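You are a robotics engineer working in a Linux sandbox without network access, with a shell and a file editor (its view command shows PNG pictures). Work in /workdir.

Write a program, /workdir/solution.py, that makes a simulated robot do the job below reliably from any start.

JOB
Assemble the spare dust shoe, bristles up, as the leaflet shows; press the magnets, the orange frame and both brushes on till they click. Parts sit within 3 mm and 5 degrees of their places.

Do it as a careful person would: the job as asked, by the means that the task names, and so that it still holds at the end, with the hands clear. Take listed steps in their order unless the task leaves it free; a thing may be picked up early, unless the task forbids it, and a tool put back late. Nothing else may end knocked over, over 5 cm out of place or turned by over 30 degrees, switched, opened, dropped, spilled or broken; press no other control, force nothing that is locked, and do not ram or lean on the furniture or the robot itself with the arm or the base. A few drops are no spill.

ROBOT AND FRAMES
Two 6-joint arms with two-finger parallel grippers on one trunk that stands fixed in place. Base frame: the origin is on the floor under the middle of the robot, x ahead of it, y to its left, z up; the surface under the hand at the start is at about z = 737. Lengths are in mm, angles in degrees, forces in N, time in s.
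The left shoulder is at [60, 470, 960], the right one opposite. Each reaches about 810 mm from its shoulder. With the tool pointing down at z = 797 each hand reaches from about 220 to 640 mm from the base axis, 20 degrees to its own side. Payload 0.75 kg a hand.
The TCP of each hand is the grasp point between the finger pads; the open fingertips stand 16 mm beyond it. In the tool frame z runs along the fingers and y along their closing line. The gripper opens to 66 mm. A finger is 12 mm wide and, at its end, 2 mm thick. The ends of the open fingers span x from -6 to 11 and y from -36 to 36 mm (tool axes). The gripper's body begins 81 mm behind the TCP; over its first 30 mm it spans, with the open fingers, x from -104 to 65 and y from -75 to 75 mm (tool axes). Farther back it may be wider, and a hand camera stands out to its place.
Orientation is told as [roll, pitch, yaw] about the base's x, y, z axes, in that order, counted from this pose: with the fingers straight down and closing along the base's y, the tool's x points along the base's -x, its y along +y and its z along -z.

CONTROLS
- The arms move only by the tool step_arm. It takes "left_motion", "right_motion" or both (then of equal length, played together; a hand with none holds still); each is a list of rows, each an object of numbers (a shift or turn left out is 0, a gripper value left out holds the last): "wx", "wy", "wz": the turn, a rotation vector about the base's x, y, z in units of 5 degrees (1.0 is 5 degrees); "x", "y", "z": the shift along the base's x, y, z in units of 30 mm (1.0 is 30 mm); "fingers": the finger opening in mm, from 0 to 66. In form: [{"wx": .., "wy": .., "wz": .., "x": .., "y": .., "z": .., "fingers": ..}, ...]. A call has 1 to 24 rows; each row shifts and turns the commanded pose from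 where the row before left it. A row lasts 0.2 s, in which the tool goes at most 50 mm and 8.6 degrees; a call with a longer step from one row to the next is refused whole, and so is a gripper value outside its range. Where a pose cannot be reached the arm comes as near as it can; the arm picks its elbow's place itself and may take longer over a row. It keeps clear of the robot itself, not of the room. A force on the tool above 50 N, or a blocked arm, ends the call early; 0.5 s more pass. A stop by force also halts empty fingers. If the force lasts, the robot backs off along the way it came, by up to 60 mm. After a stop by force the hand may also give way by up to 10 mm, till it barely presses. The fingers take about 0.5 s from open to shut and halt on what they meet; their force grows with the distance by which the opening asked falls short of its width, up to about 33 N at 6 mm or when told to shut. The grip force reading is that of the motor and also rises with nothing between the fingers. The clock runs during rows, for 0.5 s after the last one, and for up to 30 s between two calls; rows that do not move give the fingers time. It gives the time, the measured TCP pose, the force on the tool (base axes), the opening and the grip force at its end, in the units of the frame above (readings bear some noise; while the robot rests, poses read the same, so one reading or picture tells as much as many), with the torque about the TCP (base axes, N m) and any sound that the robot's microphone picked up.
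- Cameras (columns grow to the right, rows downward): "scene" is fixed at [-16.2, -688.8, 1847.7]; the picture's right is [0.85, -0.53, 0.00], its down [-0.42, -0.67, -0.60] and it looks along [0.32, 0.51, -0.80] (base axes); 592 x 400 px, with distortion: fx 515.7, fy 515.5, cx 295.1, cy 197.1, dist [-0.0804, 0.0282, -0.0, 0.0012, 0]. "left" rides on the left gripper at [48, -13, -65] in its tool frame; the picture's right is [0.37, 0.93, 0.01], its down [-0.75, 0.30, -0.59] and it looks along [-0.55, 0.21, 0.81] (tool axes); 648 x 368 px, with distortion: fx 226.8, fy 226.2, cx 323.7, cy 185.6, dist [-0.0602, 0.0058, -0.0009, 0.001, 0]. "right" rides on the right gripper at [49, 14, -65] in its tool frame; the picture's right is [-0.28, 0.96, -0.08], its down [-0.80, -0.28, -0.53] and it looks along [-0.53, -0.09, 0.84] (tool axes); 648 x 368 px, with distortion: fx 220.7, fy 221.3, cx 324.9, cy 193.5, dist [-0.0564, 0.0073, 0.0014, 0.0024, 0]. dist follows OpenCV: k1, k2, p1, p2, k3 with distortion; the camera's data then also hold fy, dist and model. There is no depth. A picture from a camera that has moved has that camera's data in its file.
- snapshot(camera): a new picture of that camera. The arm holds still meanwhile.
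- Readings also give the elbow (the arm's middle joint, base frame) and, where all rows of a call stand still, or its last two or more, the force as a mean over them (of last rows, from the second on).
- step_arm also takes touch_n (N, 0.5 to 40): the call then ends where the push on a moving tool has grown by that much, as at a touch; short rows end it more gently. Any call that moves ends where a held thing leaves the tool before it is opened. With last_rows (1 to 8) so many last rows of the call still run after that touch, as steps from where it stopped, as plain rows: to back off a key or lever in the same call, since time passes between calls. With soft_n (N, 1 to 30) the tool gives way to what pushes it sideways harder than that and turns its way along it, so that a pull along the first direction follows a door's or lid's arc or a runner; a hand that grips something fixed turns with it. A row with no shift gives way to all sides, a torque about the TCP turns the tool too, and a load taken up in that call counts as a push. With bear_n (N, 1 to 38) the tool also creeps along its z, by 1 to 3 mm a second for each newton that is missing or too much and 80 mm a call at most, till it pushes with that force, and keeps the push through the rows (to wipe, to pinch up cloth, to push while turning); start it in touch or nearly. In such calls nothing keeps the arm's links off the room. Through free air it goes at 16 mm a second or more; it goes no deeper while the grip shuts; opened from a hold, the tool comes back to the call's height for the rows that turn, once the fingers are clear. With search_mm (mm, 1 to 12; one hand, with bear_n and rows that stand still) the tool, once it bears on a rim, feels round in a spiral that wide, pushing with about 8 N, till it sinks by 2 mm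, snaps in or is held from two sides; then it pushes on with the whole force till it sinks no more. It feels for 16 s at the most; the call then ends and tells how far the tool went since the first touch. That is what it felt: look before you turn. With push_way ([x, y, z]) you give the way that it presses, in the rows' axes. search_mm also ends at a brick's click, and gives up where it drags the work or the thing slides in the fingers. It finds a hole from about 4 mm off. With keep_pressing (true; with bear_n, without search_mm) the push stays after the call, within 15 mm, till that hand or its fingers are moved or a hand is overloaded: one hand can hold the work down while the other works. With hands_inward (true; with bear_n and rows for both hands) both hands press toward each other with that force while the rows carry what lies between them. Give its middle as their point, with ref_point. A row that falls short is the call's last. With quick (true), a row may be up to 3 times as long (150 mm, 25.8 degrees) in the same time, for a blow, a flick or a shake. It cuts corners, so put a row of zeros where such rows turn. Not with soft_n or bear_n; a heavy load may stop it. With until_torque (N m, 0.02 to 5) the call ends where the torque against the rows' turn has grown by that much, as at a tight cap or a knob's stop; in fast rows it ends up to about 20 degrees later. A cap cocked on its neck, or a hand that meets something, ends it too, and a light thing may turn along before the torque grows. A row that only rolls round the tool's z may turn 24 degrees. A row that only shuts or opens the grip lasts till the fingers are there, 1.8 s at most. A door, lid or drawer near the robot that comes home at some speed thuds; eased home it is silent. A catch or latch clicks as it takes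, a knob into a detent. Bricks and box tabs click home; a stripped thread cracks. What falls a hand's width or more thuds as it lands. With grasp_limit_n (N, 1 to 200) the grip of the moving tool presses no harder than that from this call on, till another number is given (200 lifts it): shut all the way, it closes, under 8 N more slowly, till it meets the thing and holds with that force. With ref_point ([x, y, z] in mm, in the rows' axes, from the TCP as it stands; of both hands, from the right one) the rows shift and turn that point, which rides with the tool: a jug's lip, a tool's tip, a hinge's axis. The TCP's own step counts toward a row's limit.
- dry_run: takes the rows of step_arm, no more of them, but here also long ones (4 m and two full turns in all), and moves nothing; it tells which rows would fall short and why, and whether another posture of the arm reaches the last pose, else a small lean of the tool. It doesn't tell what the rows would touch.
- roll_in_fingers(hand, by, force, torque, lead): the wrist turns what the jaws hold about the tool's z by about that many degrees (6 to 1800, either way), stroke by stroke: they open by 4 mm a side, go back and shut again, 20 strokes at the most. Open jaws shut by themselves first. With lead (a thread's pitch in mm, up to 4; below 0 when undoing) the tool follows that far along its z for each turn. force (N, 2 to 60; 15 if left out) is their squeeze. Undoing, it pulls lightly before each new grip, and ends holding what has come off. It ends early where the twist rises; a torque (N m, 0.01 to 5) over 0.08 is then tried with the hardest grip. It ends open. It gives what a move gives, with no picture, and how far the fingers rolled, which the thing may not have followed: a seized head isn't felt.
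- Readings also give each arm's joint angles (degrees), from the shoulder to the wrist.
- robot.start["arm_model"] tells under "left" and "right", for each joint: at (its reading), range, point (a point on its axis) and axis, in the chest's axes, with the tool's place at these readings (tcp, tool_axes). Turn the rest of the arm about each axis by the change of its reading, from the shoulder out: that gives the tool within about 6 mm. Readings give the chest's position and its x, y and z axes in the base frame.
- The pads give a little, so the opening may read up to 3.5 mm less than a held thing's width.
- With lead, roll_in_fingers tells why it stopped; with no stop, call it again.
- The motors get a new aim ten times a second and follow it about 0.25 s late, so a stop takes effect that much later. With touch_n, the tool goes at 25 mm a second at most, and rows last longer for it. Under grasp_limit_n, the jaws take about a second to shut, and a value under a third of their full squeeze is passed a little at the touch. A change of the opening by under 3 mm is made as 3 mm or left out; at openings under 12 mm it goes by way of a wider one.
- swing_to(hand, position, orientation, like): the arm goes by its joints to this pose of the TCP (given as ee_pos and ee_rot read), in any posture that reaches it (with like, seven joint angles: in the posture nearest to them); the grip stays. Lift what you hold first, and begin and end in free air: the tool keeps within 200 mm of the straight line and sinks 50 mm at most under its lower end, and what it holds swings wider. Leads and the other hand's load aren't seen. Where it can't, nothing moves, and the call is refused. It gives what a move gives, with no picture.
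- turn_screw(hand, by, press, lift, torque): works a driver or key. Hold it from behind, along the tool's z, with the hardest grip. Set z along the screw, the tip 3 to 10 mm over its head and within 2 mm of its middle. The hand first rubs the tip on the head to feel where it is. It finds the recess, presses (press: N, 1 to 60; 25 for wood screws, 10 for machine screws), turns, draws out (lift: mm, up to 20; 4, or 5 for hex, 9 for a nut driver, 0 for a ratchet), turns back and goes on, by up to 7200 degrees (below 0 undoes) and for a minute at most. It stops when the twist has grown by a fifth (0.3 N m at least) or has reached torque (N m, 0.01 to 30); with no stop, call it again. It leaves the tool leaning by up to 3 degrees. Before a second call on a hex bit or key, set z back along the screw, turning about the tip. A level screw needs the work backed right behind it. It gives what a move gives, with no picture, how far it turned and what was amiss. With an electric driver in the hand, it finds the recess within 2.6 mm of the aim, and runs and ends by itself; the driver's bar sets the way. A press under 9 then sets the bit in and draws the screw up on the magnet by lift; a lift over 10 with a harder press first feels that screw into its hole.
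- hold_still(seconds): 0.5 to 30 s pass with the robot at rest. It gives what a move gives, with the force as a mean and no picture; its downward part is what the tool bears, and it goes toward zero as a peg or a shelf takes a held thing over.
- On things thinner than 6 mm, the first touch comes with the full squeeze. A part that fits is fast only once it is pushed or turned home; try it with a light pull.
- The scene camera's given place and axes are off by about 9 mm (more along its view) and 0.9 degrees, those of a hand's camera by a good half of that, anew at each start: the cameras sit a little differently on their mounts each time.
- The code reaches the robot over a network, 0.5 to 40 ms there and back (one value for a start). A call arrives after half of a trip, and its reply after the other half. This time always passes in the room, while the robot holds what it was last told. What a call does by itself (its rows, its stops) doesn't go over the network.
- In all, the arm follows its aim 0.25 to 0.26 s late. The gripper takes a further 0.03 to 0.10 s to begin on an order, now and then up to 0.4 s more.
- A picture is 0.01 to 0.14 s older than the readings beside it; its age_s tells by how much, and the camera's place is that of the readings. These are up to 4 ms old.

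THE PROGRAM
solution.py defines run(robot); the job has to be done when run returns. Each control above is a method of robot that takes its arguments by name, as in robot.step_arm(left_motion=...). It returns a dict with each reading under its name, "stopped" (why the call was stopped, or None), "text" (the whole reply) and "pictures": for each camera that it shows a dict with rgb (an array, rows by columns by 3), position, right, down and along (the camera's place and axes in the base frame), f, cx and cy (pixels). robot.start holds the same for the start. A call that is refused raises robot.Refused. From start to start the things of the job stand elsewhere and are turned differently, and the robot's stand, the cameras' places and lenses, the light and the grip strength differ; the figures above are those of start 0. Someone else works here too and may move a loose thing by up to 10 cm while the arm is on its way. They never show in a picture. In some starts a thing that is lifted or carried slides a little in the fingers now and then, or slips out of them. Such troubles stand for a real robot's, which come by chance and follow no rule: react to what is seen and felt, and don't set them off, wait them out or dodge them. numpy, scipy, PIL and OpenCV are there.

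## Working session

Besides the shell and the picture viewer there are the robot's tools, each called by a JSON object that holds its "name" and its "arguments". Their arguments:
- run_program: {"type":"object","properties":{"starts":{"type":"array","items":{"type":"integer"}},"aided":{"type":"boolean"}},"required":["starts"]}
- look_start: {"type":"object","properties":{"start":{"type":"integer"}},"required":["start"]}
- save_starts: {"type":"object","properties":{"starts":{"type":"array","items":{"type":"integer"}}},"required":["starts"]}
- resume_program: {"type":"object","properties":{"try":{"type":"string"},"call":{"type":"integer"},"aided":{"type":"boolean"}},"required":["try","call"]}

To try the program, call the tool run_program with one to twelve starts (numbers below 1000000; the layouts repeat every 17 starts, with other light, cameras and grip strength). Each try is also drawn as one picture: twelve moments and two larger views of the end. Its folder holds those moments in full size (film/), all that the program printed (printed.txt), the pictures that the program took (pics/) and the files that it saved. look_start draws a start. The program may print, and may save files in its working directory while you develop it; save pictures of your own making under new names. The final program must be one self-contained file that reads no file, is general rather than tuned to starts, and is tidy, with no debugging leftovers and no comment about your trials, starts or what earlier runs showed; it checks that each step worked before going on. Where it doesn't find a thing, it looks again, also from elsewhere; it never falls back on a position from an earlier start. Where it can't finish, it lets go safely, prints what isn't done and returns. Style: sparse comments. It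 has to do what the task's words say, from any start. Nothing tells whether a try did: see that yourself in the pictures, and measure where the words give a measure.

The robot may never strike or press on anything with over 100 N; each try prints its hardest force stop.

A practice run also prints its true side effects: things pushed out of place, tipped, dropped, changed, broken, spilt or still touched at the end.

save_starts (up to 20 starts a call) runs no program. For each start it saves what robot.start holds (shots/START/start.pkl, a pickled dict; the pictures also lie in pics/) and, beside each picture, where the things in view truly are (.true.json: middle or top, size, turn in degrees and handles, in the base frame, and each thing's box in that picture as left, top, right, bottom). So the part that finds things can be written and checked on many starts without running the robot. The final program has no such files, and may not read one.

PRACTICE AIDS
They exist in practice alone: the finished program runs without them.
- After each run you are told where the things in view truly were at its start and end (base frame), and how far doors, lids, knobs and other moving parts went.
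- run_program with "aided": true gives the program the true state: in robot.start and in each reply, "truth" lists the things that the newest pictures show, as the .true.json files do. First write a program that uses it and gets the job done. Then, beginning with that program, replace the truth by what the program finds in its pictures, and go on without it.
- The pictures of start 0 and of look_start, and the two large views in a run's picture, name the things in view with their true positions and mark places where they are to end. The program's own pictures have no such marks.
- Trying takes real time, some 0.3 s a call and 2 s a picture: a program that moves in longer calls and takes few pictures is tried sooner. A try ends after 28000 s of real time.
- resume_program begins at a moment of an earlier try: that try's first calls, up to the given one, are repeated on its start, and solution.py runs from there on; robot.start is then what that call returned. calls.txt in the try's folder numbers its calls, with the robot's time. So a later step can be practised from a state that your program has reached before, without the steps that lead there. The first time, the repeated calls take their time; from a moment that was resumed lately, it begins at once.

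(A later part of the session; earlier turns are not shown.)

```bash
            if mark > (0.2 if len(refuted) <= len(searched) + 1 else 0.35):
                if self.confirm(part, T, views):
                    return
                refuted.append(part.at(T).place)
            else:
                searched.append(self.blind_spot(views, searched))
                views += filter(None, [self.close_look(searched[-1], 110)])
        raise Failed(f'the {part.name} is not to be found')

    def lay_out(self):
        """Calibrates, finds the kit and maps the table."""
        views = self.survey()
        bench = self.bench
        for part in bench.parts:
            part.pose = next((T for mark, T in bench.guesses(views, part) if mark > 0.15), None)
        bench.chart(views)
        for part in bench.parts:
            self.find(part, views, part.pose)
        bench.chart(views)

    def take_stock(self):
        """Looks the whole bench over and finds what has moved; True if anything had."""
        bench, held = self.bench, [arm.load.name for arm in self.arms if arm.load]
        views = [view for arm in sorted(self.arms, key=lambda arm: arm is not self.working) for view in self.overview(arm)]
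        doubtful = {part: part.pose for part in [bench.anchor, *bench.loose()] if part.name not in held and (
            part.pose is None or Match(views, part, spread(0.7, 0.3, 0.1, 0.5), bench.others(part), radii=(1.5,)).share < 0.5)}
        for part in doubtful:
            bench.place(part, None)
        for part, last in doubtful.items():
            self.find(part, views, last)
        return any(last is None or norm(part.at(last).place - part.place) > 8 for part, last in doubtful.items())


def forms(part):
    return [Magnet(), LyingMagnet()] if isinstance(part.shape, (Magnet, LyingMagnet)) else [part.shape]


'''
open(p,'w').write(s)
E
cat > src/7_handling.py <<'E'
# ---------------------------------------------------------------- handling

REGRIP_COST = 1.2
LEANING_REACH = 720.0
TIPPING_TURN = 80 * DEG


class Handling(Hands):
    """Picking parts up and putting them down."""

    def pick(self, arm, part, grips, index):
        grip, width = grips.poses[index], grips.width[index]
        round_part, planned = part.shape.symmetry == np.inf, yaw_of(part.pose)

        def goal():
            return part.pose @ turn('z', (planned - yaw_of(part.pose)) * round_part) @ grip

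        self.go(arm, raised(goal(), HOVER - 40) @ shift(0, 0, -40))
        if not self.watch(arm, part) or abs(wrap(yaw_of(part.pose) - planned)) > 25 * DEG:
            raise Failed(f'the {part.name} is not where it was')
        arm.line(raised(goal(), part.shape.height + 10 - apply(grip, TIP)[2]), fingers=width + 16)
        self.watch(arm, part, 3)
        arm.line(raised(goal(), 8))
        arm.settle(goal(), within=1.3)
        arm.fingers(0)
        if abs(arm.opening - width + 1) > (2.2 if part.shape.colour == 'metal' else 5):
            self.release(arm, width)
            raise Failed(f'the fingers missed the {part.name}')
        held = inv(arm.pose) @ part.pose
        held[1, 3] -= apply(inv(arm.pose) @ goal(), TIP)[1]
        arm.load, arm.load_width = part.at(held), arm.opening
        self.bench.place(part, None)
        self.measure_load(self.look(arm))
        arm.line(raised(arm.pose, HOVER))
        self.feel_load(arm)

    def feel_load(self, arm):
        if arm.opening < arm.load_width - max(3.5, 0.4 * arm.load_width):
            name, arm.load = arm.load.name, None
            raise Failed(f'the {name} slipped out')

    def measure_load(self, view):
        """Updates how the load sits in the fingers, where it shows beside them."""
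        arm, load = view.arm, view.load[0]
        self.feel_load(arm)
        if load.shape.colour == 'metal':
            return
        axes = np.kron(np.eye(2), view.tool[:3, :3])

        def fitted(slide, radii):
            doubt = np.diag(np.square([slide, 0.5, slide, 1 * DEG, 2 * slide * DEG, 2 * DEG]))
            return Match([view], load, axes @ doubt @ axes.T, point=apply(inv(arm.load.pose), TIP), radii=radii)

        match = fitted(0.5, (4, 2.5, 1.5))
        if match.share < 0.7:
            match = max(match, fitted(3, (12, 8, 5, 2.5, 1.5)), fitted(5, (25, 18, 12, 8, 5, 2.5, 1.5)),
                        key=lambda other: other.share + 0.15 * (other is match))
        if match.share > 0.55 and match.count > 12:
            arm.load.pose = inv(view.tool) @ match.pose

    def release(self, arm, width):
        arm.load = None
        arm.fingers(width + 12)
        arm.line(raised(arm.pose, HOVER))

    def put(self, arm, part, place):
        self.go(arm, raised(place @ inv(arm.load.pose), HOVER))
        self.watch(arm)
        arm.line(raised(place @ inv(arm.load.pose), 20))
        self.measure_load(self.look(arm))
        goal = place @ inv(arm.load.pose)
        arm.line(raised(goal, 8))
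        arm.line(raised(goal, -0.7), pace=3, free=False)
        self.feel_load(arm)
        part.shape = arm.load.shape
        self.bench.place(part, place)
        self.release(arm, arm.load_width + 4)

    def relocate(self, part, spots, extra, limit=np.inf):
        """Moves a part to the cheapest of these spots; False if none comes under the limit."""
        grips = Grips(self.bench, part)
        taking = self.costs(grips, [part.pose], [part]) + 0.5 * grips.lean + grips.strain
        costs = taking + self.costs(grips, spots, [part], np.isfinite(taking)) + np.reshape(extra, (-1, 1))
        if not costs.min(initial=np.inf) < limit:
            return False
        k, spot, index = cheapest(costs)
        self.pick(self.arms[k], part, grips, index)
        self.put(self.arms[k], part, spots[spot])
        return True

    def set_aside(self, part, region):
        """Moves a part to a region of the table, if it can be near the arm that works on the shoe."""
        spots = self.bench.spots(part, 400, region)
        shoulder = min((arm.shoulder for arm in self.arms), key=lambda point: norm(point - self.bench.body.place))
        return self.relocate(part, spots, 1.5 * ramp(norm((apply(spots, part.middle) - shoulder)[:, :2]), 500, 720))

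    def make_room(self, part):
        """Moves away the neighbour that is most in the way."""
        distance = self.bench.footprint(part)
        nearness = {other: distance[self.bench.footprint(other) < 3].min() - other.shape.height
                    for other in self.bench.loose() if other.name != part.name and other.pose is not None}
        for other in sorted(nearness, key=nearness.get):
            if nearness[other] < 50 and self.set_aside(other, distance > 55 + other.shape.height):
                return
        raise Failed(f'the hands cannot get at the {part.name}')

    def fetch(self, part, grips, using):
        """Picks a part up with a grip that suits its use (costs by arm and grip), regripping if need be."""
        within_reach = around(self.arms[cheapest(using)[0]].shoulder, LEANING_REACH + part.middle[0])
        for _ in range(5):
            direct = self.costs(grips, [part.pose], [part, *self.bench.under(part)])[:, 0] + using
            if direct.min() > using.min() + REGRIP_COST:
                spots = self.bench.spots(part, 400, within_reach)
                later = (self.costs(grips, spots, [part], using < using.min() + 2.5) + using[:, None]).min((0, 2))
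                usable = np.isfinite(later)
                if self.relocate(part, spots[usable], later[usable] + REGRIP_COST, direct.min()):
                    continue
            if np.isfinite(direct.min()):
                k, index = cheapest(direct)
                self.pick(self.arms[k], part, grips, index)
                return k, index
            self.make_room(part)
        raise Failed(f'no way to take the {part.name}')

    def stand(self, magnet, next_grips, next_use):
        """Takes a lying magnet with the hand leaning one way and sets it upright leaning the other."""
        grips = Grips(self.bench, magnet, magnet.shape.grips[:1], (-44, -39, -34, 34, 39, 44))
        ahead = np.sign(grips.poses[:, 0, 2])
        grips.poses = shift(-2.5 * ahead, 0, 0) @ grips.poses
        upright = Part(magnet.name, Magnet(), magnet.scale)
        spots = self.bench.spots(upright, 400)
        costs = np.full((2, len(spots), len(ahead)), np.inf)
        turns = {}
        for sign in (1, -1):
            turns[sign] = shift(0, 0, 8.3 * magnet.scale) @ turn('y', sign * TIPPING_TURN) @ shift(*-magnet.middle)
            costs = np.minimum(costs, self.costs(grips, spots @ turns[sign], [magnet], [ahead == sign] * 2))
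        onward = self.costs(next_grips, spots, [magnet], next_use < next_use.min() + 0.5) + next_use[:, None]
        costs += np.minimum(onward.min((0, 2)) - next_use.min(), 2.5)[:, None]
        costs += 0.5 * (grips.poses[:, 2, 0] < 0)
        if not np.isfinite(costs.min()):
            raise Failed(f'no place to stand the {magnet.name}')
        k, index = self.fetch(magnet, grips, costs.min(1))
        arm = self.arms[k]
        arm.load = upright.at(arm.load.pose @ inv(turns[ahead[index]]))
        self.put(arm, magnet, spots[costs[k, :, index].argmin()])


E
cat > src/8_job.py <<'E'
# ---------------------------------------------------------------- the job

PECK = 4.5
SEARCH = np.vstack([np.zeros((2, 2)), *(circle(0, 0, radius, count)[0][np.arange(count) * step % count]
                                        for radius, count, step in ((1.1, 5, 2), (2.2, 9, 4)))])
PRESS_FORCES = (8, 17, 24, 30, 35, 40)


class Job(Handling):

    def __init__(self, robot):
        super().__init__(robot)
        self.clicks_before = 0

    def clicks(self):
        return sum(arm.clicks for arm in self.arms)

    def awkwardness(self, poses):
        """How hard it is to work on the shoe from straight above, at each of these poses."""
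        bench = self.bench
        ends = apply(poses, np.array([[-47, 0, 0], [126, 0, 0], [46, 45, 0], [46, -45, 0]]) * bench.scale)
        room = on_map(cv2.distanceTransform((bench.fixed < 70).astype(np.uint8), cv2.DIST_L2, 5) * CELL, ends).min(1)
        costs = []
        for arm in self.arms:
            reach = norm((ends - arm.shoulder)[..., :2])
            fetching = sum(ramp(norm((part.place - arm.shoulder)[:2]), 570, 700) for part in bench.loose())
            costs.append(1.5 * ramp(reach.max(1), 510, 570) + 9 * ramp(reach.max(1), 570, 690)
                         + 3 * ramp(reach.min(1), 280, 200) + 0.3 * fetching)
        return np.min(costs, 0) + 4 * ramp(room, 115, 60)

    def place_body(self):
        """Brings the body within easy reach of one arm, clearing a place for it if need be."""
        bench, body = self.bench, self.bench.body
        burdens = {part: 1.5 if part is bench.frame else 0.9 for part in bench.loose()}
        points = body.volume(10)
        for _ in range(8):
            spots = bench.spots(body, 3000, skipped=bench.parts)
            blocked = {part: on_map(bench.footprint(part), apply(spots, points[points[:, 2] < 1])).min(1) < 24
                       for part in burdens}
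            clearing = sum(blocked[part] * burdens[part] for part in burdens)
            costs = self.awkwardness(spots) + clearing + REGRIP_COST
            if costs.min(initial=np.inf) >= self.awkwardness(body.pose[None])[0]:
                return
            best = costs.argmin()
            blocker = next((part for part in burdens if blocked[part][best]), None)
            if blocker:
                if not self.set_aside(blocker, bench.footprint(body.at(spots[best])) > 25):
                    burdens[blocker] = 20
            else:
                good = np.nonzero((clearing == 0) & (costs < costs[best] + 1))[0][:200]
                if not self.relocate(body, spots[good], 2 * costs[good]):
                    self.make_room(body)

    def ways_to_fit(self, part):
        """The grips for fitting a part, its equivalent seats, and the costs by arm, seat and grip."""
        bench, shape = self.bench, forms(part)[0]
        grips = Grips(bench, Part(part.name, shape, part.scale), shape.fitting_grips)
        seats = part.seat @ turn('z', np.arange(1 if shape.symmetry == 1 else 8) * 45 * DEG)
        costs = self.costs(grips, bench.body.pose @ seats, [part, *bench.shoe]) + 3 * grips.lean + grips.strain
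        if not np.isfinite(costs.min()):
            self.make_room(bench.body)
            return self.ways_to_fit(part)
        return grips, seats, costs

    def insert(self, arm, part, seats):
        """Feels the held part into its seat, pushes it down and lets go."""
        bench, shape = self.bench, part.shape
        tools = bench.body.pose @ seats[0] @ inv(arm.load.pose)
        seat = seats[0][np.argmin([norm(gap(tool, seats[1])[3:]) for tool in tools])]
        entry = shape.entry * part.scale
        away = -4 * getattr(shape, 'opens', 0) * bench.body.pose[:3, 0] * (bench.brushes[0] in bench.shoe)

        def goal(height):
            return raised(bench.body.pose @ seat @ inv(arm.load.pose), entry + height)

        def key_point():
            return apply(arm.load.pose, [SOCKETS[0, 0] * part.scale * (shape.symmetry == 1), 0, 0])

        def sight(off):
            view = self.look(arm)
            self.measure_load(view)
            seen = bench.track(view, bench.anchor, off)
            change = self.wary and not seen and bench.surprise(view)
            if change:
                raise Changed(change)

        def entered(target, trim):
            point = key_point()
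            arm.approach(twisted(target, trim, point), PECK, away)
            error = gap(arm.pose, target, point)
            trim += 0.4 * error * [1, 1, 0, 0, 0, 1]
            if 1.2 < error[2] < 3:
                arm.line(raised(arm.pose, -3), pace=2, free=False)
            return gap(arm.pose, target, point)[2] > 3 or self.clicks() > self.clicks_before

        self.clicks_before = self.clicks()
        self.go(arm, shift(*2 * away) @ goal(52))
        sight(6)
        for count, offset in enumerate(SEARCH):
            if count % 4 == 0:
                arm.line(shift(*1.5 * away) @ goal(16))
                sight(3)
                trim = arm.settle(goal(3), key_point(), away=away)
            if entered(shift(*offset, 0) @ goal(0), trim):
                break
        else:
            arm.line(shift(*away) @ goal(52))
            raise Failed(f'the {part.name} does not go in')
        arm.line(raised(arm.pose, gap(arm.pose, goal(-entry - 1), key_point())[2]), pace=3, free=False)
        arm.bear(8)
        arm.bear(0)
        bench.shoe.append(part)
        bench.place(bench.body, bench.body.pose)
        self.release(arm, arm.load_width)

    def press(self, part, spots):
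        """Presses on a fitted part until it clicks; returns how high above its seat it was felt."""
        bench, shape = self.bench, part.shape
        grips = Grips(bench, part, spots, np.arange(-30, 31, 6), margin=0)
        costs = self.costs(grips, [part.pose], [part, *bench.shoe])[:, 0] + 4 * grips.lean
        k, index = cheapest(costs)
        if not np.isfinite(costs[k, index]):
            raise Failed(f'no hand can press the {part.name}')
        arm, opening = self.arms[k], min(grips.width[index], WIDE_OPEN)
        self.go(arm, raised(part.pose @ grips.poses[index], 45))
        if not self.watch(arm, bench.anchor, 8):
            raise Failed('the shoe is not where it was')
        goal = part.pose @ grips.poses[index]
        arm.line(raised(goal, 14), fingers=opening)
        self.watch(arm, bench.anchor, 3)
        goal = part.pose @ grips.poses[index]

        def height():
            return gap(goal, arm.pose, TIP)[2]

        try:
            aimed = twisted(goal, arm.settle(raised(goal, 5), within=1.0), TIP)
            arm.approach(aimed, 3)
            for depth in np.arange(3, shape.give + 4, 3):
                if height() > 2 - depth:
                    break
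                arm.line(raised(goal, -depth - 3), free=False)
            else:
                return -np.inf
            for force in PRESS_FORCES if shape.clicks else PRESS_FORCES[:1]:
                if self.clicks() == self.clicks_before:
                    arm.bear(force)
            return height()
        finally:
            arm.bear(0)
            if shape.give:
                arm.fingers(arm.opening - 16)
            arm.line(raised(goal, 45))

    def fit(self, part):
        bench = self.bench
        if part not in bench.shoe:
            grips, seats, costs = self.ways_to_fit(part)
            if isinstance(part.shape, LyingMagnet):
                self.stand(part, grips, costs.min(1))
            k, index = self.fetch(part, grips, costs.min(1))
            planned = bench.body.pose @ seats[costs[k, :, index].argmin()] @ grips.poses[index]
            self.insert(self.arms[k], part, (seats, planned))
        for spots in part.shape.presses:
            if part.shape.clicks and self.clicks() > self.clicks_before:
                return
            height = self.press(part, spots)
            if self.clicks() > self.clicks_before if part.shape.clicks else abs(height) < 2.2:
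                return
        bench.shoe.remove(part)
        raise Failed(f'the {part.name} is not home')

    def recover(self, trouble):
        """Lifts the working hand, finds everything anew and sets down what the hand holds."""
        arm = self.working
        if arm:
            if arm.load:
                self.feel_load(arm)
            else:
                arm.fingers(arm.opening + 10)
            arm.line(raised(arm.pose, np.clip(self.bench.level + 100 - apply(arm.pose, TIP)[2], 1, HOVER + 10)))
        if not self.take_stock() and isinstance(trouble, Changed):
            self.wary = False
        for arm in self.arms:
            if arm.load:
                self.set_down(arm)

    def set_down(self, arm):
        part = next(part for part in self.bench.parts if part.name == arm.load.name)
        grips = Grips(self.bench, arm.load, [(0, 0, 0, 0, arm.load_width)], [0])
        grips.poses[:] = inv(arm.load.pose)
        spots = self.bench.spots(arm.load, 600)
        costs = grips.costs(arm, raised(spots, 3), [part])[:, 0]
        if not np.isfinite(costs.min(initial=np.inf)):
            raise Failed(f'no place to set the {part.name} down')
        self.put(arm, part, spots[costs.argmin()])

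    def persist(self, step, *arguments):
        """Does a step, trying again after each mishap."""
        trouble, self.wary = None, True
        for _ in range(9):
            try:
                if trouble:
                    self.recover(trouble)
                return step(*arguments)
            except Failed as failure:
                trouble = failure
                print(f'Trying again: {trouble}.')
        raise trouble

    def finish(self):
        """Lets go of anything held, low over the table, and takes both hands clear."""
        for arm in sorted(self.arms, key=lambda arm: arm is not self.working):
            try:
                if arm.load:
                    self.set_down(arm)
                self.park(arm)
            except (Failed, self.robot.Refused) as trouble:
                print(f'The {arm.side} hand is not clear: {trouble}.')


def run(robot):
    job, done = Job(robot), []
    try:
        job.lay_out()
        bench = job.bench
        job.persist(job.place_body)
        for part in [*bench.magnets, *bench.inserts, bench.frame, *bench.brushes]:
            job.persist(job.fit, part)
            done.append(part)
        print('The dust shoe is assembled.')
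    except (Failed, robot.Refused) as trouble:
        missing = ', '.join(part.name for part in job.bench.parts[1:] if part not in done)
        print(f'Stopped: {trouble}. Not fitted: {missing}.')
    job.finish()
E
python3 - <<'E'
p='/workdir/src/5_bench.py'; s=open(p).read()
s=s.replace('''    def place(self, part, T):''','''    def under(self, part):
        return self.shoe if part.pose[2, 3] > self.level + 2 else []

    def place(self, part, T):''')
open(p,'w').write(s)
E
cat > dev/dbg.py <<'E'


# ---- development only: logging
import pickle as _pk, builtins as _b, zlib as _z, base64 as _b64, io as _io, traceback as _tb, time as _time
np.set_printoptions(precision=2, suppress=True, linewidth=200)
_LOG, _MOVES, _OUT = [], [], []
_U = np.array([1, 1, 1, DEG, DEG, DEG])
def _p(*a): _OUT.append(' '.join(str(x) for x in a))
def print(*a): _p('!!', *a); _b.print(*a)
def _wrap(cls, name):
    def deco(f):
        old = getattr(cls, name); setattr(cls, name, lambda self, *a, **k: f(old, self, *a, **k))
    return deco
@_wrap(Hands, 'look')
def _(old, self, arm):
    v = old(self, arm); v.index = len(_LOG)
    _LOG.append(dict(tag='', side=arm.side, joints=v.joints, opening=v.opening,
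                     pic=dict(rgb=v.rgb.astype(np.uint8), f=v.focal[0], fy=v.focal[1], cx=v.centre[0], cy=v.centre[1], dist=v.lens),
                     cal=(arm.offsets, arm.mount, arm.table_tone, arm.shoulder), level=self.bench.level, scale=self.bench.scale,
                     parts=[(p.name, type(p.shape).__name__, p.pose) for p in self.bench.parts], shoe=[p.name for p in self.bench.shoe], maps=(self.bench.bare, self.bench.fixed),
                     load=arm.load and (arm.load.name, type(arm.load.shape).__name__, arm.load.pose), call=self.robot.n))
    return v
@_wrap(Arm, 'read')
def _(old, self, reply):
    old(self, reply)
    for line in reply['text'].split('\n'):
        if not line.startswith(('stops so', 'time', 'left_', 'right_', 'chest', 'left joints', 'right joints')) and reply is not self.robot.start and line.strip():
            _p('   TEXT t=%.0f' % reply['time'], line[:130])
@_wrap(Bench, 'track')
def _(old, self, view, part, *a, **k):
    before = part.pose; m = old(self, view, part, *a, **k)
    _p('   track #%d' % view.index, part.name, type(part.shape).__name__[:5] * ('magnet' in part.name), 'LOST' if not m else '%s share %.2f n %d' % ((gap(before, part.pose, part.middle) / _U)[[0, 1, 5]], m.share, m.count))
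    return m
@_wrap(Bench, 'surprise')
def _(old, self, view):
    r = old(self, view)
    if r: _p('   SURPRISE #%d' % view.index, r)
    return r
@_wrap(Arm, 'play')
def _(old, self, aims, *a, **k):
    try: return old(self, aims, *a, **k)
    finally: _MOVES.append(dict(side=self.side, aims=np.array(aims), aim=self.aim.copy(), q=self.joints.copy(), tau=self.jacobian(ORIGIN).T @ np.r_[self.force, self.torque] / 1000,
                       lead=self.lead.copy(), heading=self.heading.copy(), view=len(_LOG), k=k, call=self.robot.n, opening=self.opening, T=self.pose, force=self.force))
@_wrap(Arm, 'settle')
def _(old, self, goal, point=TIP, *a, **k):
    n = len(_MOVES); self._pt = point; self._goal = goal; r = old(self, goal, point, *a, **k); _p('   settle x%d' % (len(_MOVES) - n), gap(goal, self.pose, point) / _U); return r
@_wrap(Arm, 'approach')
def _(old, self, goal, depth=0.0, *a, **k):
    old(self, goal, depth, *a, **k)
    if depth == PECK: _p('   peck', gap(raised(self._goal, -3), self.pose, self._pt) / _U, 'F %.0f' % self.force[2])
@_wrap(Arm, 'bear')
def _(old, self, f, *a, **k):
    old(self, f, *a, **k)
    if f: _p('   bear', f, gap(self._goal, self.pose, self._pt) / _U, 'F %.0f' % self.force[2], 'open', self.opening)
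@_wrap(Handling, 'pick')
def _(old, self, arm, part, grips, index):
    _p('PICK', part.name, arm.side, 'at', part.place[:2].round(), 'grip', apply(grips.poses[index], TIP).round(), 'lean %.0f' % (grips.lean[index] / DEG), 'call', self.robot.n)
    try: old(self, arm, part, grips, index)
    finally: _p('   width %.1f closed %.1f lifted %.1f' % (grips.width[index], arm.load_width, arm.opening))
@_wrap(Handling, 'put')
def _(old, self, arm, part, place):
    _p('PUT', part.name, part.at(place).place[:2].round(), '%.0f' % (yaw_of(place) / DEG)); return old(self, arm, part, place)
@_wrap(Handling, 'measure_load')
def _(old, self, view):
    T = view.arm.load.pose; r = old(self, view)
    if view.arm.load.shape.colour != 'metal': _p('   held #%d' % view.index, 'UNSEEN' if T is view.arm.load.pose else gap(T, view.arm.load.pose, apply(inv(T), TIP)) / _U)
    return r
@_wrap(Hands, 'confirm')
def _(old, self, part, T, *a):
    n = len(_OUT); r = old(self, part, T, *a); sh = [l.split('share')[1][:5] if 'share' in l else '-' for l in _OUT[n:] if 'track' in l]; _OUT[n:] = [l for l in _OUT[n:] if 'track' not in l]
    _p('CONFIRM #%d' % (len(_LOG) - 1), part.name, part.at(T).place[:2].round(), r, type(part.shape).__name__, *sh); return r
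@_wrap(Hands, 'blind_spot')
def _(old, self, *a):
    r = old(self, *a); _p('SEARCH', r.round()); return r
@_wrap(Job, 'insert')
def _(old, self, arm, part, *a):
    _p('INSERT', part.name, 'call', self.robot.n); return old(self, arm, part, *a)
@_wrap(Job, 'press')
def _(old, self, part, spots):
    _p('PRESS', part.name, np.round(spots[0][0]), 'call', self.robot.n); r = old(self, part, spots); _p('   HEIGHT', np.round(r, 1)); return r
@_wrap(Job, 'persist')
def _(old, self, step, *a):
    _checkpoint(self, a[0].name if a else 'body'); return old(self, step, *a)
@_wrap(Job, 'recover')
def _(old, self, *a):
    _checkpoint(self, 'recover'); return old(self, *a)
class _Counted:
    def __init__(s, r, n=0): s._r, s.n, s.start, s.Refused = r, n, r.start, r.Refused
    def __getattr__(s, k):
        f = getattr(s._r, k)
        def g(**kw):
            s.n += 1; r = f(**kw)
            if k == 'snapshot' and 'heard' in r['text']: _p('!! HEARD IN SNAPSHOT', r['text'])
            return r
        return g
class _P(_pk.Pickler):
    def persistent_id(s, o):
        if isinstance(o, _Counted): return 'ROBOT'
        if isinstance(o, View): return 'VIEW'
        if isinstance(o, type) and globals().get(o.__name__) is o and o.__module__ == Arm.__module__: return 'C' + o.__name__
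def _checkpoint(H, name):
    f = _io.BytesIO(); _P(f).dump((H.robot.n, H)); open('cp_%d_%s.z' % (H.robot.n, name.replace(' ', '')), 'wb').write(_b64.b64encode(_z.compress(f.getvalue())))
    _p('CHECKPOINT', name, H.robot.n, 'level %.1f scale %.3f' % (H.bench.level, H.bench.scale) if name == 'body' else '')
def _restore(robot, data):
    class U(_pk.Unpickler):
        def persistent_load(s, k): return robot if k == 'ROBOT' else None if k == 'VIEW' else globals()[k[1:]]
    robot.n, H = U(_io.BytesIO(_z.decompress(_b64.b64decode(data)))).load()
    return H
_run, _STATE = run, None
def _resumed(robot):
    job = _restore(robot, _STATE); bench = job.bench
    todo = [p for p in [*bench.magnets, *bench.inserts, bench.frame, *bench.brushes] if p not in bench.shoe]
    try:
        if _RECOVER:
            job.persist(job.recover, bench.body)
        if len(bench.shoe) == 1: job.persist(job.place_body)
        for part in todo[:_COUNT]: job.persist(job.fit, part)
    except Failed as t: print('Stopped', t)
    job.finish()
def run(robot):
    robot = _Counted(robot); t = _time.process_time()
    try: (_resumed if _STATE else _run)(robot)
    except Exception: print('CRASH', _tb.format_exc()[-900:])
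    finally:
        _p('cpu', round(_time.process_time() - t))
        _pk.dump((dict(robot.start), _LOG), open('log.pkl', 'wb')); _pk.dump(_MOVES, open('moves.pkl', 'wb')); open('out.txt', 'w').write('\n'.join(_OUT) + '\n')
E
cat > dev/state.sh <<'E'
#!/bin/bash
# state.sh checkpoint-file [parts] : builds solution.py that goes on from the checkpoint
(echo -n "_STATE = '"; cat "$1"; echo "'"; echo "_COUNT = ${2:-9}"; echo "_RECOVER = 'recover' in '$1'") > /tmp/state.py
/workdir/dev/build.sh dev/dbg.py /tmp/state.py
E
cat > dev/brief.sh <<'E'
#!/bin/bash
for d in /workdir/runs/$1*; do echo "== $d"; python3 - $d/out.txt <<'P'
import sys,re
o=[]
for l in open(sys.argv[1]):
    w=l.split()
    if l.startswith('CHECK'): o.append('\n['+' '.join(w[1:])+']')
    elif l.startswith('PICK'): o.append(re.sub(r'PICK (\w+).*(left|right) at (\[.*?\]).*lean (\d+).*',lambda m:'%s:%s%s/%s'%(m[1],m[2][0].upper(),re.sub(r'\. *',',',m[3]).replace(',]',']').replace(' ',''),m[4]),l.strip()))
    elif l.startswith('PUT'): o.append('put')
    elif l.startswith('CONFIRM') and 'False' in l: o.append('no('+w[1]+w[2]+')')
    elif l.startswith('SEARCH'): o.append('search')
    elif l.startswith('INSERT'): o.append('ins')
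    elif l.startswith('PRESS'): o.append('press')
    elif not w: pass
    elif w[0]=='peck': o[-1]+='.'
    elif w[0]=='bear': o[-1]=re.sub(r'@\d+$','',o[-1])+'@'+w[1]
    elif w[0]=='HEIGHT': o.append('h'+w[1])
    elif w[0]=='TEXT': o.append('<'+' '.join(w[2:14]).replace('heard: ','')+'>')
    elif 'LOST' in l or 'UNSEEN' in l: o.append('('+w[0][0]+w[1]+')')
    elif w[0]=='SURPRISE': o.append(w[1])
    elif l.startswith(('!!','cpu')): o.append(l.strip())
print(' '.join(o))
P
done
E
chmod +x dev/*.sh; dev/build.sh dev/dbg.py; df -h /workdir | tail -1; du -sh runs
```

```text
/dev/vda        252G  2.2G   79G   3% /
740M	runs
```

{"name": "run_program", "arguments": {"starts": [12,2,10], "aided": true}}

```text
start 12: the program ran to its end; ended at 1145 s after 723 calls; force stops 0; side effects: none; picture: runs/020_start12/film.png
truly, at the start (base frame, mm): dust shoe body middle [425.0, 59.0, 754.0], turned -85.0 degrees; spindle collar middle [433.0, 383.0, 757.0], turned 68.0 degrees; hose grille middle [290.0, -46.0, 756.0], turned 4.0 degrees; magnet plug middle [331.0, -162.0, 752.0], turned 116.0 degrees; magnet plug middle [473.0, 202.0, 752.0], turned -138.0 degrees; brush frame middle [300.0, 94.0, 754.0], turned -90.0 degrees; wide brush middle [362.0, 289.0, 768.0], turned 40.0 degrees; narrow brush middle [396.0, -121.0, 768.0], turned -60.0 degrees; jog wheel middle [341.0, 484.0, 757.0], turned -72.0 degrees; selector knob middle [500.0, 479.0, 757.0], turned -111.0 degrees; crank handle middle [506.0, 546.0, 756.0], turned -39.0 degrees; selector knob middle [547.0, 515.0, 757.0], turned -48.0 degrees; leaflet middle [644.0, 98.0, 878.0], turned -94.0 degrees; front shell middle [419.0, 634.0, 752.0], turned -99.0 degrees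; controller case middle [416.0, 728.0, 756.0], turned -96.0 degrees
truly, at the end (base frame, mm): dust shoe body middle [361.0, 291.0, 754.0], turned -64.0 degrees; spindle collar middle [343.0, 325.0, 761.0], turned 55.0 degrees; hose grille middle [382.0, 247.0, 766.0], turned 74.0 degrees; magnet plug middle [339.0, 273.0, 763.0], turned -127.0 degrees; magnet plug middle [389.0, 297.0, 763.0], turned -98.0 degrees; brush frame middle [361.0, 291.0, 770.0], turned -63.0 degrees; wide brush middle [342.0, 328.0, 794.0], turned -64.0 degrees; narrow brush middle [383.0, 247.0, 795.0], turned -63.0 degrees; jog wheel middle [341.0, 484.0, 757.0], turned -72.0 degrees; selector knob middle [500.0, 479.0, 757.0], turned -111.0 degrees; front shell middle [419.0, 634.0, 752.0], turned -99.0 degrees; crank handle middle [506.0, 546.0, 756.0], turned -39.0 degrees; selector knob middle [547.0, 515.0, 757.0], turned -48.0 degrees; controller case middle [416.0, 728.0, 756.0], turned -96.0 degrees
Trying again: the shoe is not where it was.
Trying again: the shoe is not where it was.
Trying again: the shoe is not where it was.
Trying again: the shoe is not where it was.
Trying again: the shoe is not where it was.
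Trying again: the shoe is not where it was.
Trying again: the shoe is not where it was.
Trying again: the shoe is not where it was.
Trying again: the shoe is not where it was.
Stopped: the shoe is not where it was. Not fitted: narrow brush.

start 2: the program ran to its end; ended at 881 s after 526 calls; force stops 0; side effects: none; picture: runs/020_start2/film.png
truly, at the start (base frame, mm): dust shoe body middle [573.0, -4.0, 744.0], turned -82.0 degrees; spindle collar middle [469.0, 125.0, 747.0], turned -27.0 degrees; hose grille middle [399.0, -274.0, 746.0], turned 1.0 degrees; magnet plug middle [346.0, 15.0, 742.0], turned -31.0 degrees; magnet plug middle [424.0, -208.0, 742.0], turned -49.0 degrees; brush frame middle [424.0, -8.0, 744.0], turned -103.0 degrees; wide brush middle [595.0, 208.0, 758.0], turned 98.0 degrees; narrow brush middle [551.0, -201.0, 758.0], turned 20.0 degrees
truly, at the end (base frame, mm): dust shoe body middle [443.0, 340.0, 744.0], turned 153.0 degrees; spindle collar middle [478.0, 323.0, 751.0], turned -161.0 degrees; hose grille middle [400.0, 362.0, 756.0], turned -71.0 degrees; magnet plug middle [450.0, 368.0, 753.0], turned -83.0 degrees; magnet plug middle [425.0, 318.0, 753.0], turned -155.0 degrees; brush frame middle [443.0, 340.0, 760.0], turned 153.0 degrees; wide brush middle [481.0, 321.0, 784.0], turned 153.0 degrees; narrow brush middle [400.0, 362.0, 784.0], turned 153.0 degrees; jog wheel middle [397.0, 467.0, 747.0], turned -45.0 degrees; controller case middle [481.0, 616.0, 746.0], turned -80.0 degrees; front shell middle [549.0, 522.0, 743.0], turned -83.0 degrees; selector knob middle [561.0, 455.0, 748.0], turned -106.0 degrees
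Trying again: the fingers missed the body.
The dust shoe is assembled.

start 10: the program ran to its end; ended at 888 s after 527 calls; force stops 0; side effects: none; picture: runs/020_start10/film.png
truly, at the start (base frame, mm): dust shoe body middle [359.0, 104.0, 743.0], turned -107.0 degrees; spindle collar middle [236.0, 240.0, 746.0], turned -77.0 degrees; hose grille middle [259.0, -147.0, 745.0], turned -49.0 degrees; magnet plug middle [390.0, -95.0, 741.0], turned -43.0 degrees; magnet plug middle [341.0, -227.0, 741.0], turned -32.0 degrees; brush frame middle [241.0, -8.0, 743.0], turned 106.0 degrees; wide brush middle [422.0, -155.0, 756.0], turned -81.0 degrees; narrow brush middle [351.0, 263.0, 756.0], turned 103.0 degrees; leaflet middle [584.0, 57.0, 868.0], turned -84.0 degrees; selector knob middle [416.0, 402.0, 747.0], turned -62.0 degrees
truly, at the end (base frame, mm): dust shoe body middle [360.0, 107.0, 743.0], turned -107.0 degrees; spindle collar middle [370.0, 142.0, 749.0], turned 132.0 degrees; hose grille middle [347.0, 64.0, 755.0], turned -151.0 degrees; magnet plug middle [383.0, 94.0, 752.0], turned 137.0 degrees; magnet plug middle [333.0, 109.0, 752.0], turned 6.0 degrees; brush frame middle [360.0, 107.0, 758.0], turned -107.0 degrees; wide brush middle [371.0, 145.0, 781.0], turned -107.0 degrees; narrow brush middle [346.0, 63.0, 781.0], turned -107.0 degrees; crank handle middle [321.0, 451.0, 746.0], turned -81.0 degrees; selector knob middle [330.0, 502.0, 747.0], turned -113.0 degrees; jog wheel middle [257.0, 428.0, 746.0], turned -118.0 degrees; front shell middle [292.0, 560.0, 742.0], turned -65.0 degrees; selector knob middle [416.0, 402.0, 747.0], turned -62.0 degrees; controller case middle [227.0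, 648.0, 745.0], turned -71.0 degrees; leaflet middle [507.0, 695.0, 868.0], turned -83.0 degrees; circuit board middle [263.0, 766.0, 753.0], turned -83.0 degrees
Trying again: the shoe is not where it was.
The dust shoe is assembled.
```

```bash
cd /workdir && dev/brief.sh 020
```

```text
== /workdir/runs/020_start10

[body 78 level 734.8 scale 0.925] 
[first magnet 78] first:R[389,-98]/0 put first:L[339,-36]/34 put first:L[402,435]/0 ins. <snap>@8 
[second magnet 153] second:R[340,-229]/0 put second:L[357,-60]/34 put second:L[378,324]/0 ins. <snap>@8 
[collar 231] collar:L[239,240]/24 (h#54) ins.@8 press@8 h1.1 
[grille 271] grille:R[258,-148]/12 ins..@8 press@8 h0.9 
[frame 317] frame:R[241,-9]/24 put frame:L[363,-42]/0 ins (t#75).@8 press@17 <snap>@24 h1.1 
[wide brush 382] wide:R[422,-161]/0 put wide:L[387,-39]/0 ins.@8 press@17 <snap>@24 h-16.2 
[narrow brush 450] narrow:L[353,264]/0 ins...@8 press (t#95) !! Trying again: the shoe is not where it was. 
[recover 486] press@8 <snap>@17 h-15.3 !! The dust shoe is assembled. cpu 54
== /workdir/runs/020_start12

[body 77 level 745.1 scale 0.985] wide:L[370,288]/0 put body:L[429,56]/0 put 
[first magnet 123] first:L[478,200]/12 put first:L[366,-9]/44 put first:L[390,57]/0 ins <snap>.@8 
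[second magnet 197] second:R[335,-164]/0 put second:R[462,-204]/44 put second:L[423,63]/0 ins... <snap>@8 
[collar 280] collar:L[439,380]/0 ins.@8 press@8 h1.5 
[grille 319] grille:L[294,-47]/0 ins.@8 press@8 h1.3 
[frame 363] frame:L[304,92]/0 ins (t#79) (t#80).@8 press@17 <snap>@24 h1.3 
[wide brush 405] wide:L[453,474]/0 (t#84) (h#85) ins (h#86)..@8 press@17 <snap>@24 h-15.5 
[narrow brush 456] narrow:R[401,-126]/0 put narrow:L[333,-39]/0 (h#97) ins (h#98) (h#99).... (h#100)..@8 press (t#101) !! Trying again: the shoe is not where it was. 
[recover 521] press (t#108) !! Trying again: the shoe is not where it was. 
[recover 546] press (t#115) !! Trying again: the shoe is not where it was. 
[recover 571] press (t#122) !! Trying again: the shoe is not where it was. 
[recover 596] press (t#129) !! Trying again: the shoe is not where it was. 
[recover 621] press (t#136) !! Trying again: the shoe is not where it was. 
[recover 646] press (t#143) !! Trying again: the shoe is not where it was. 
[recover 671] press (t#150) !! Trying again: the shoe is not where it was. 
[recover 696] press (t#157) !! Trying again: the shoe is not where it was. !! Stopped: the shoe is not where it was. Not fitted: narrow brush. cpu 56
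== /workdir/runs/020_start2

[body 77 level 734.9 scale 0.993] body:L[573,-5]/36 !! Trying again: the fingers missed the body. 
[recover 89] body:L[580,1]/24 put 
[first magnet 140] first:R[423,-209]/44 put first:L[399,105]/0 ins. <snap>@8 
[second magnet 195] second:L[348,14]/0 put second:L[360,204]/34 (t#52) put second:L[432,228]/0 ins. <snap>@8 
[collar 270] collar:L[469,124]/0 ins..@8 press@8 h1.2 
[grille 311] grille:R[398,-275]/24 put grille:L[372,108]/0 ins.@8 press@8 h1.1 
[frame 373] frame:L[424,-9]/12 ins (t#84).. <snap>@8 
[wide brush 403] wide:L[596,210]/0 (t#86) ins.@8 press@17 <snap>@24 h-14.0 
[narrow brush 452] narrow:R[554,-202]/12 put narrow:L[393,18]/0 (t#98) (h#99) ins (t#101).@8 press@8 <snap>@17 h-13.4 !! The dust shoe is assembled. cpu 52
```

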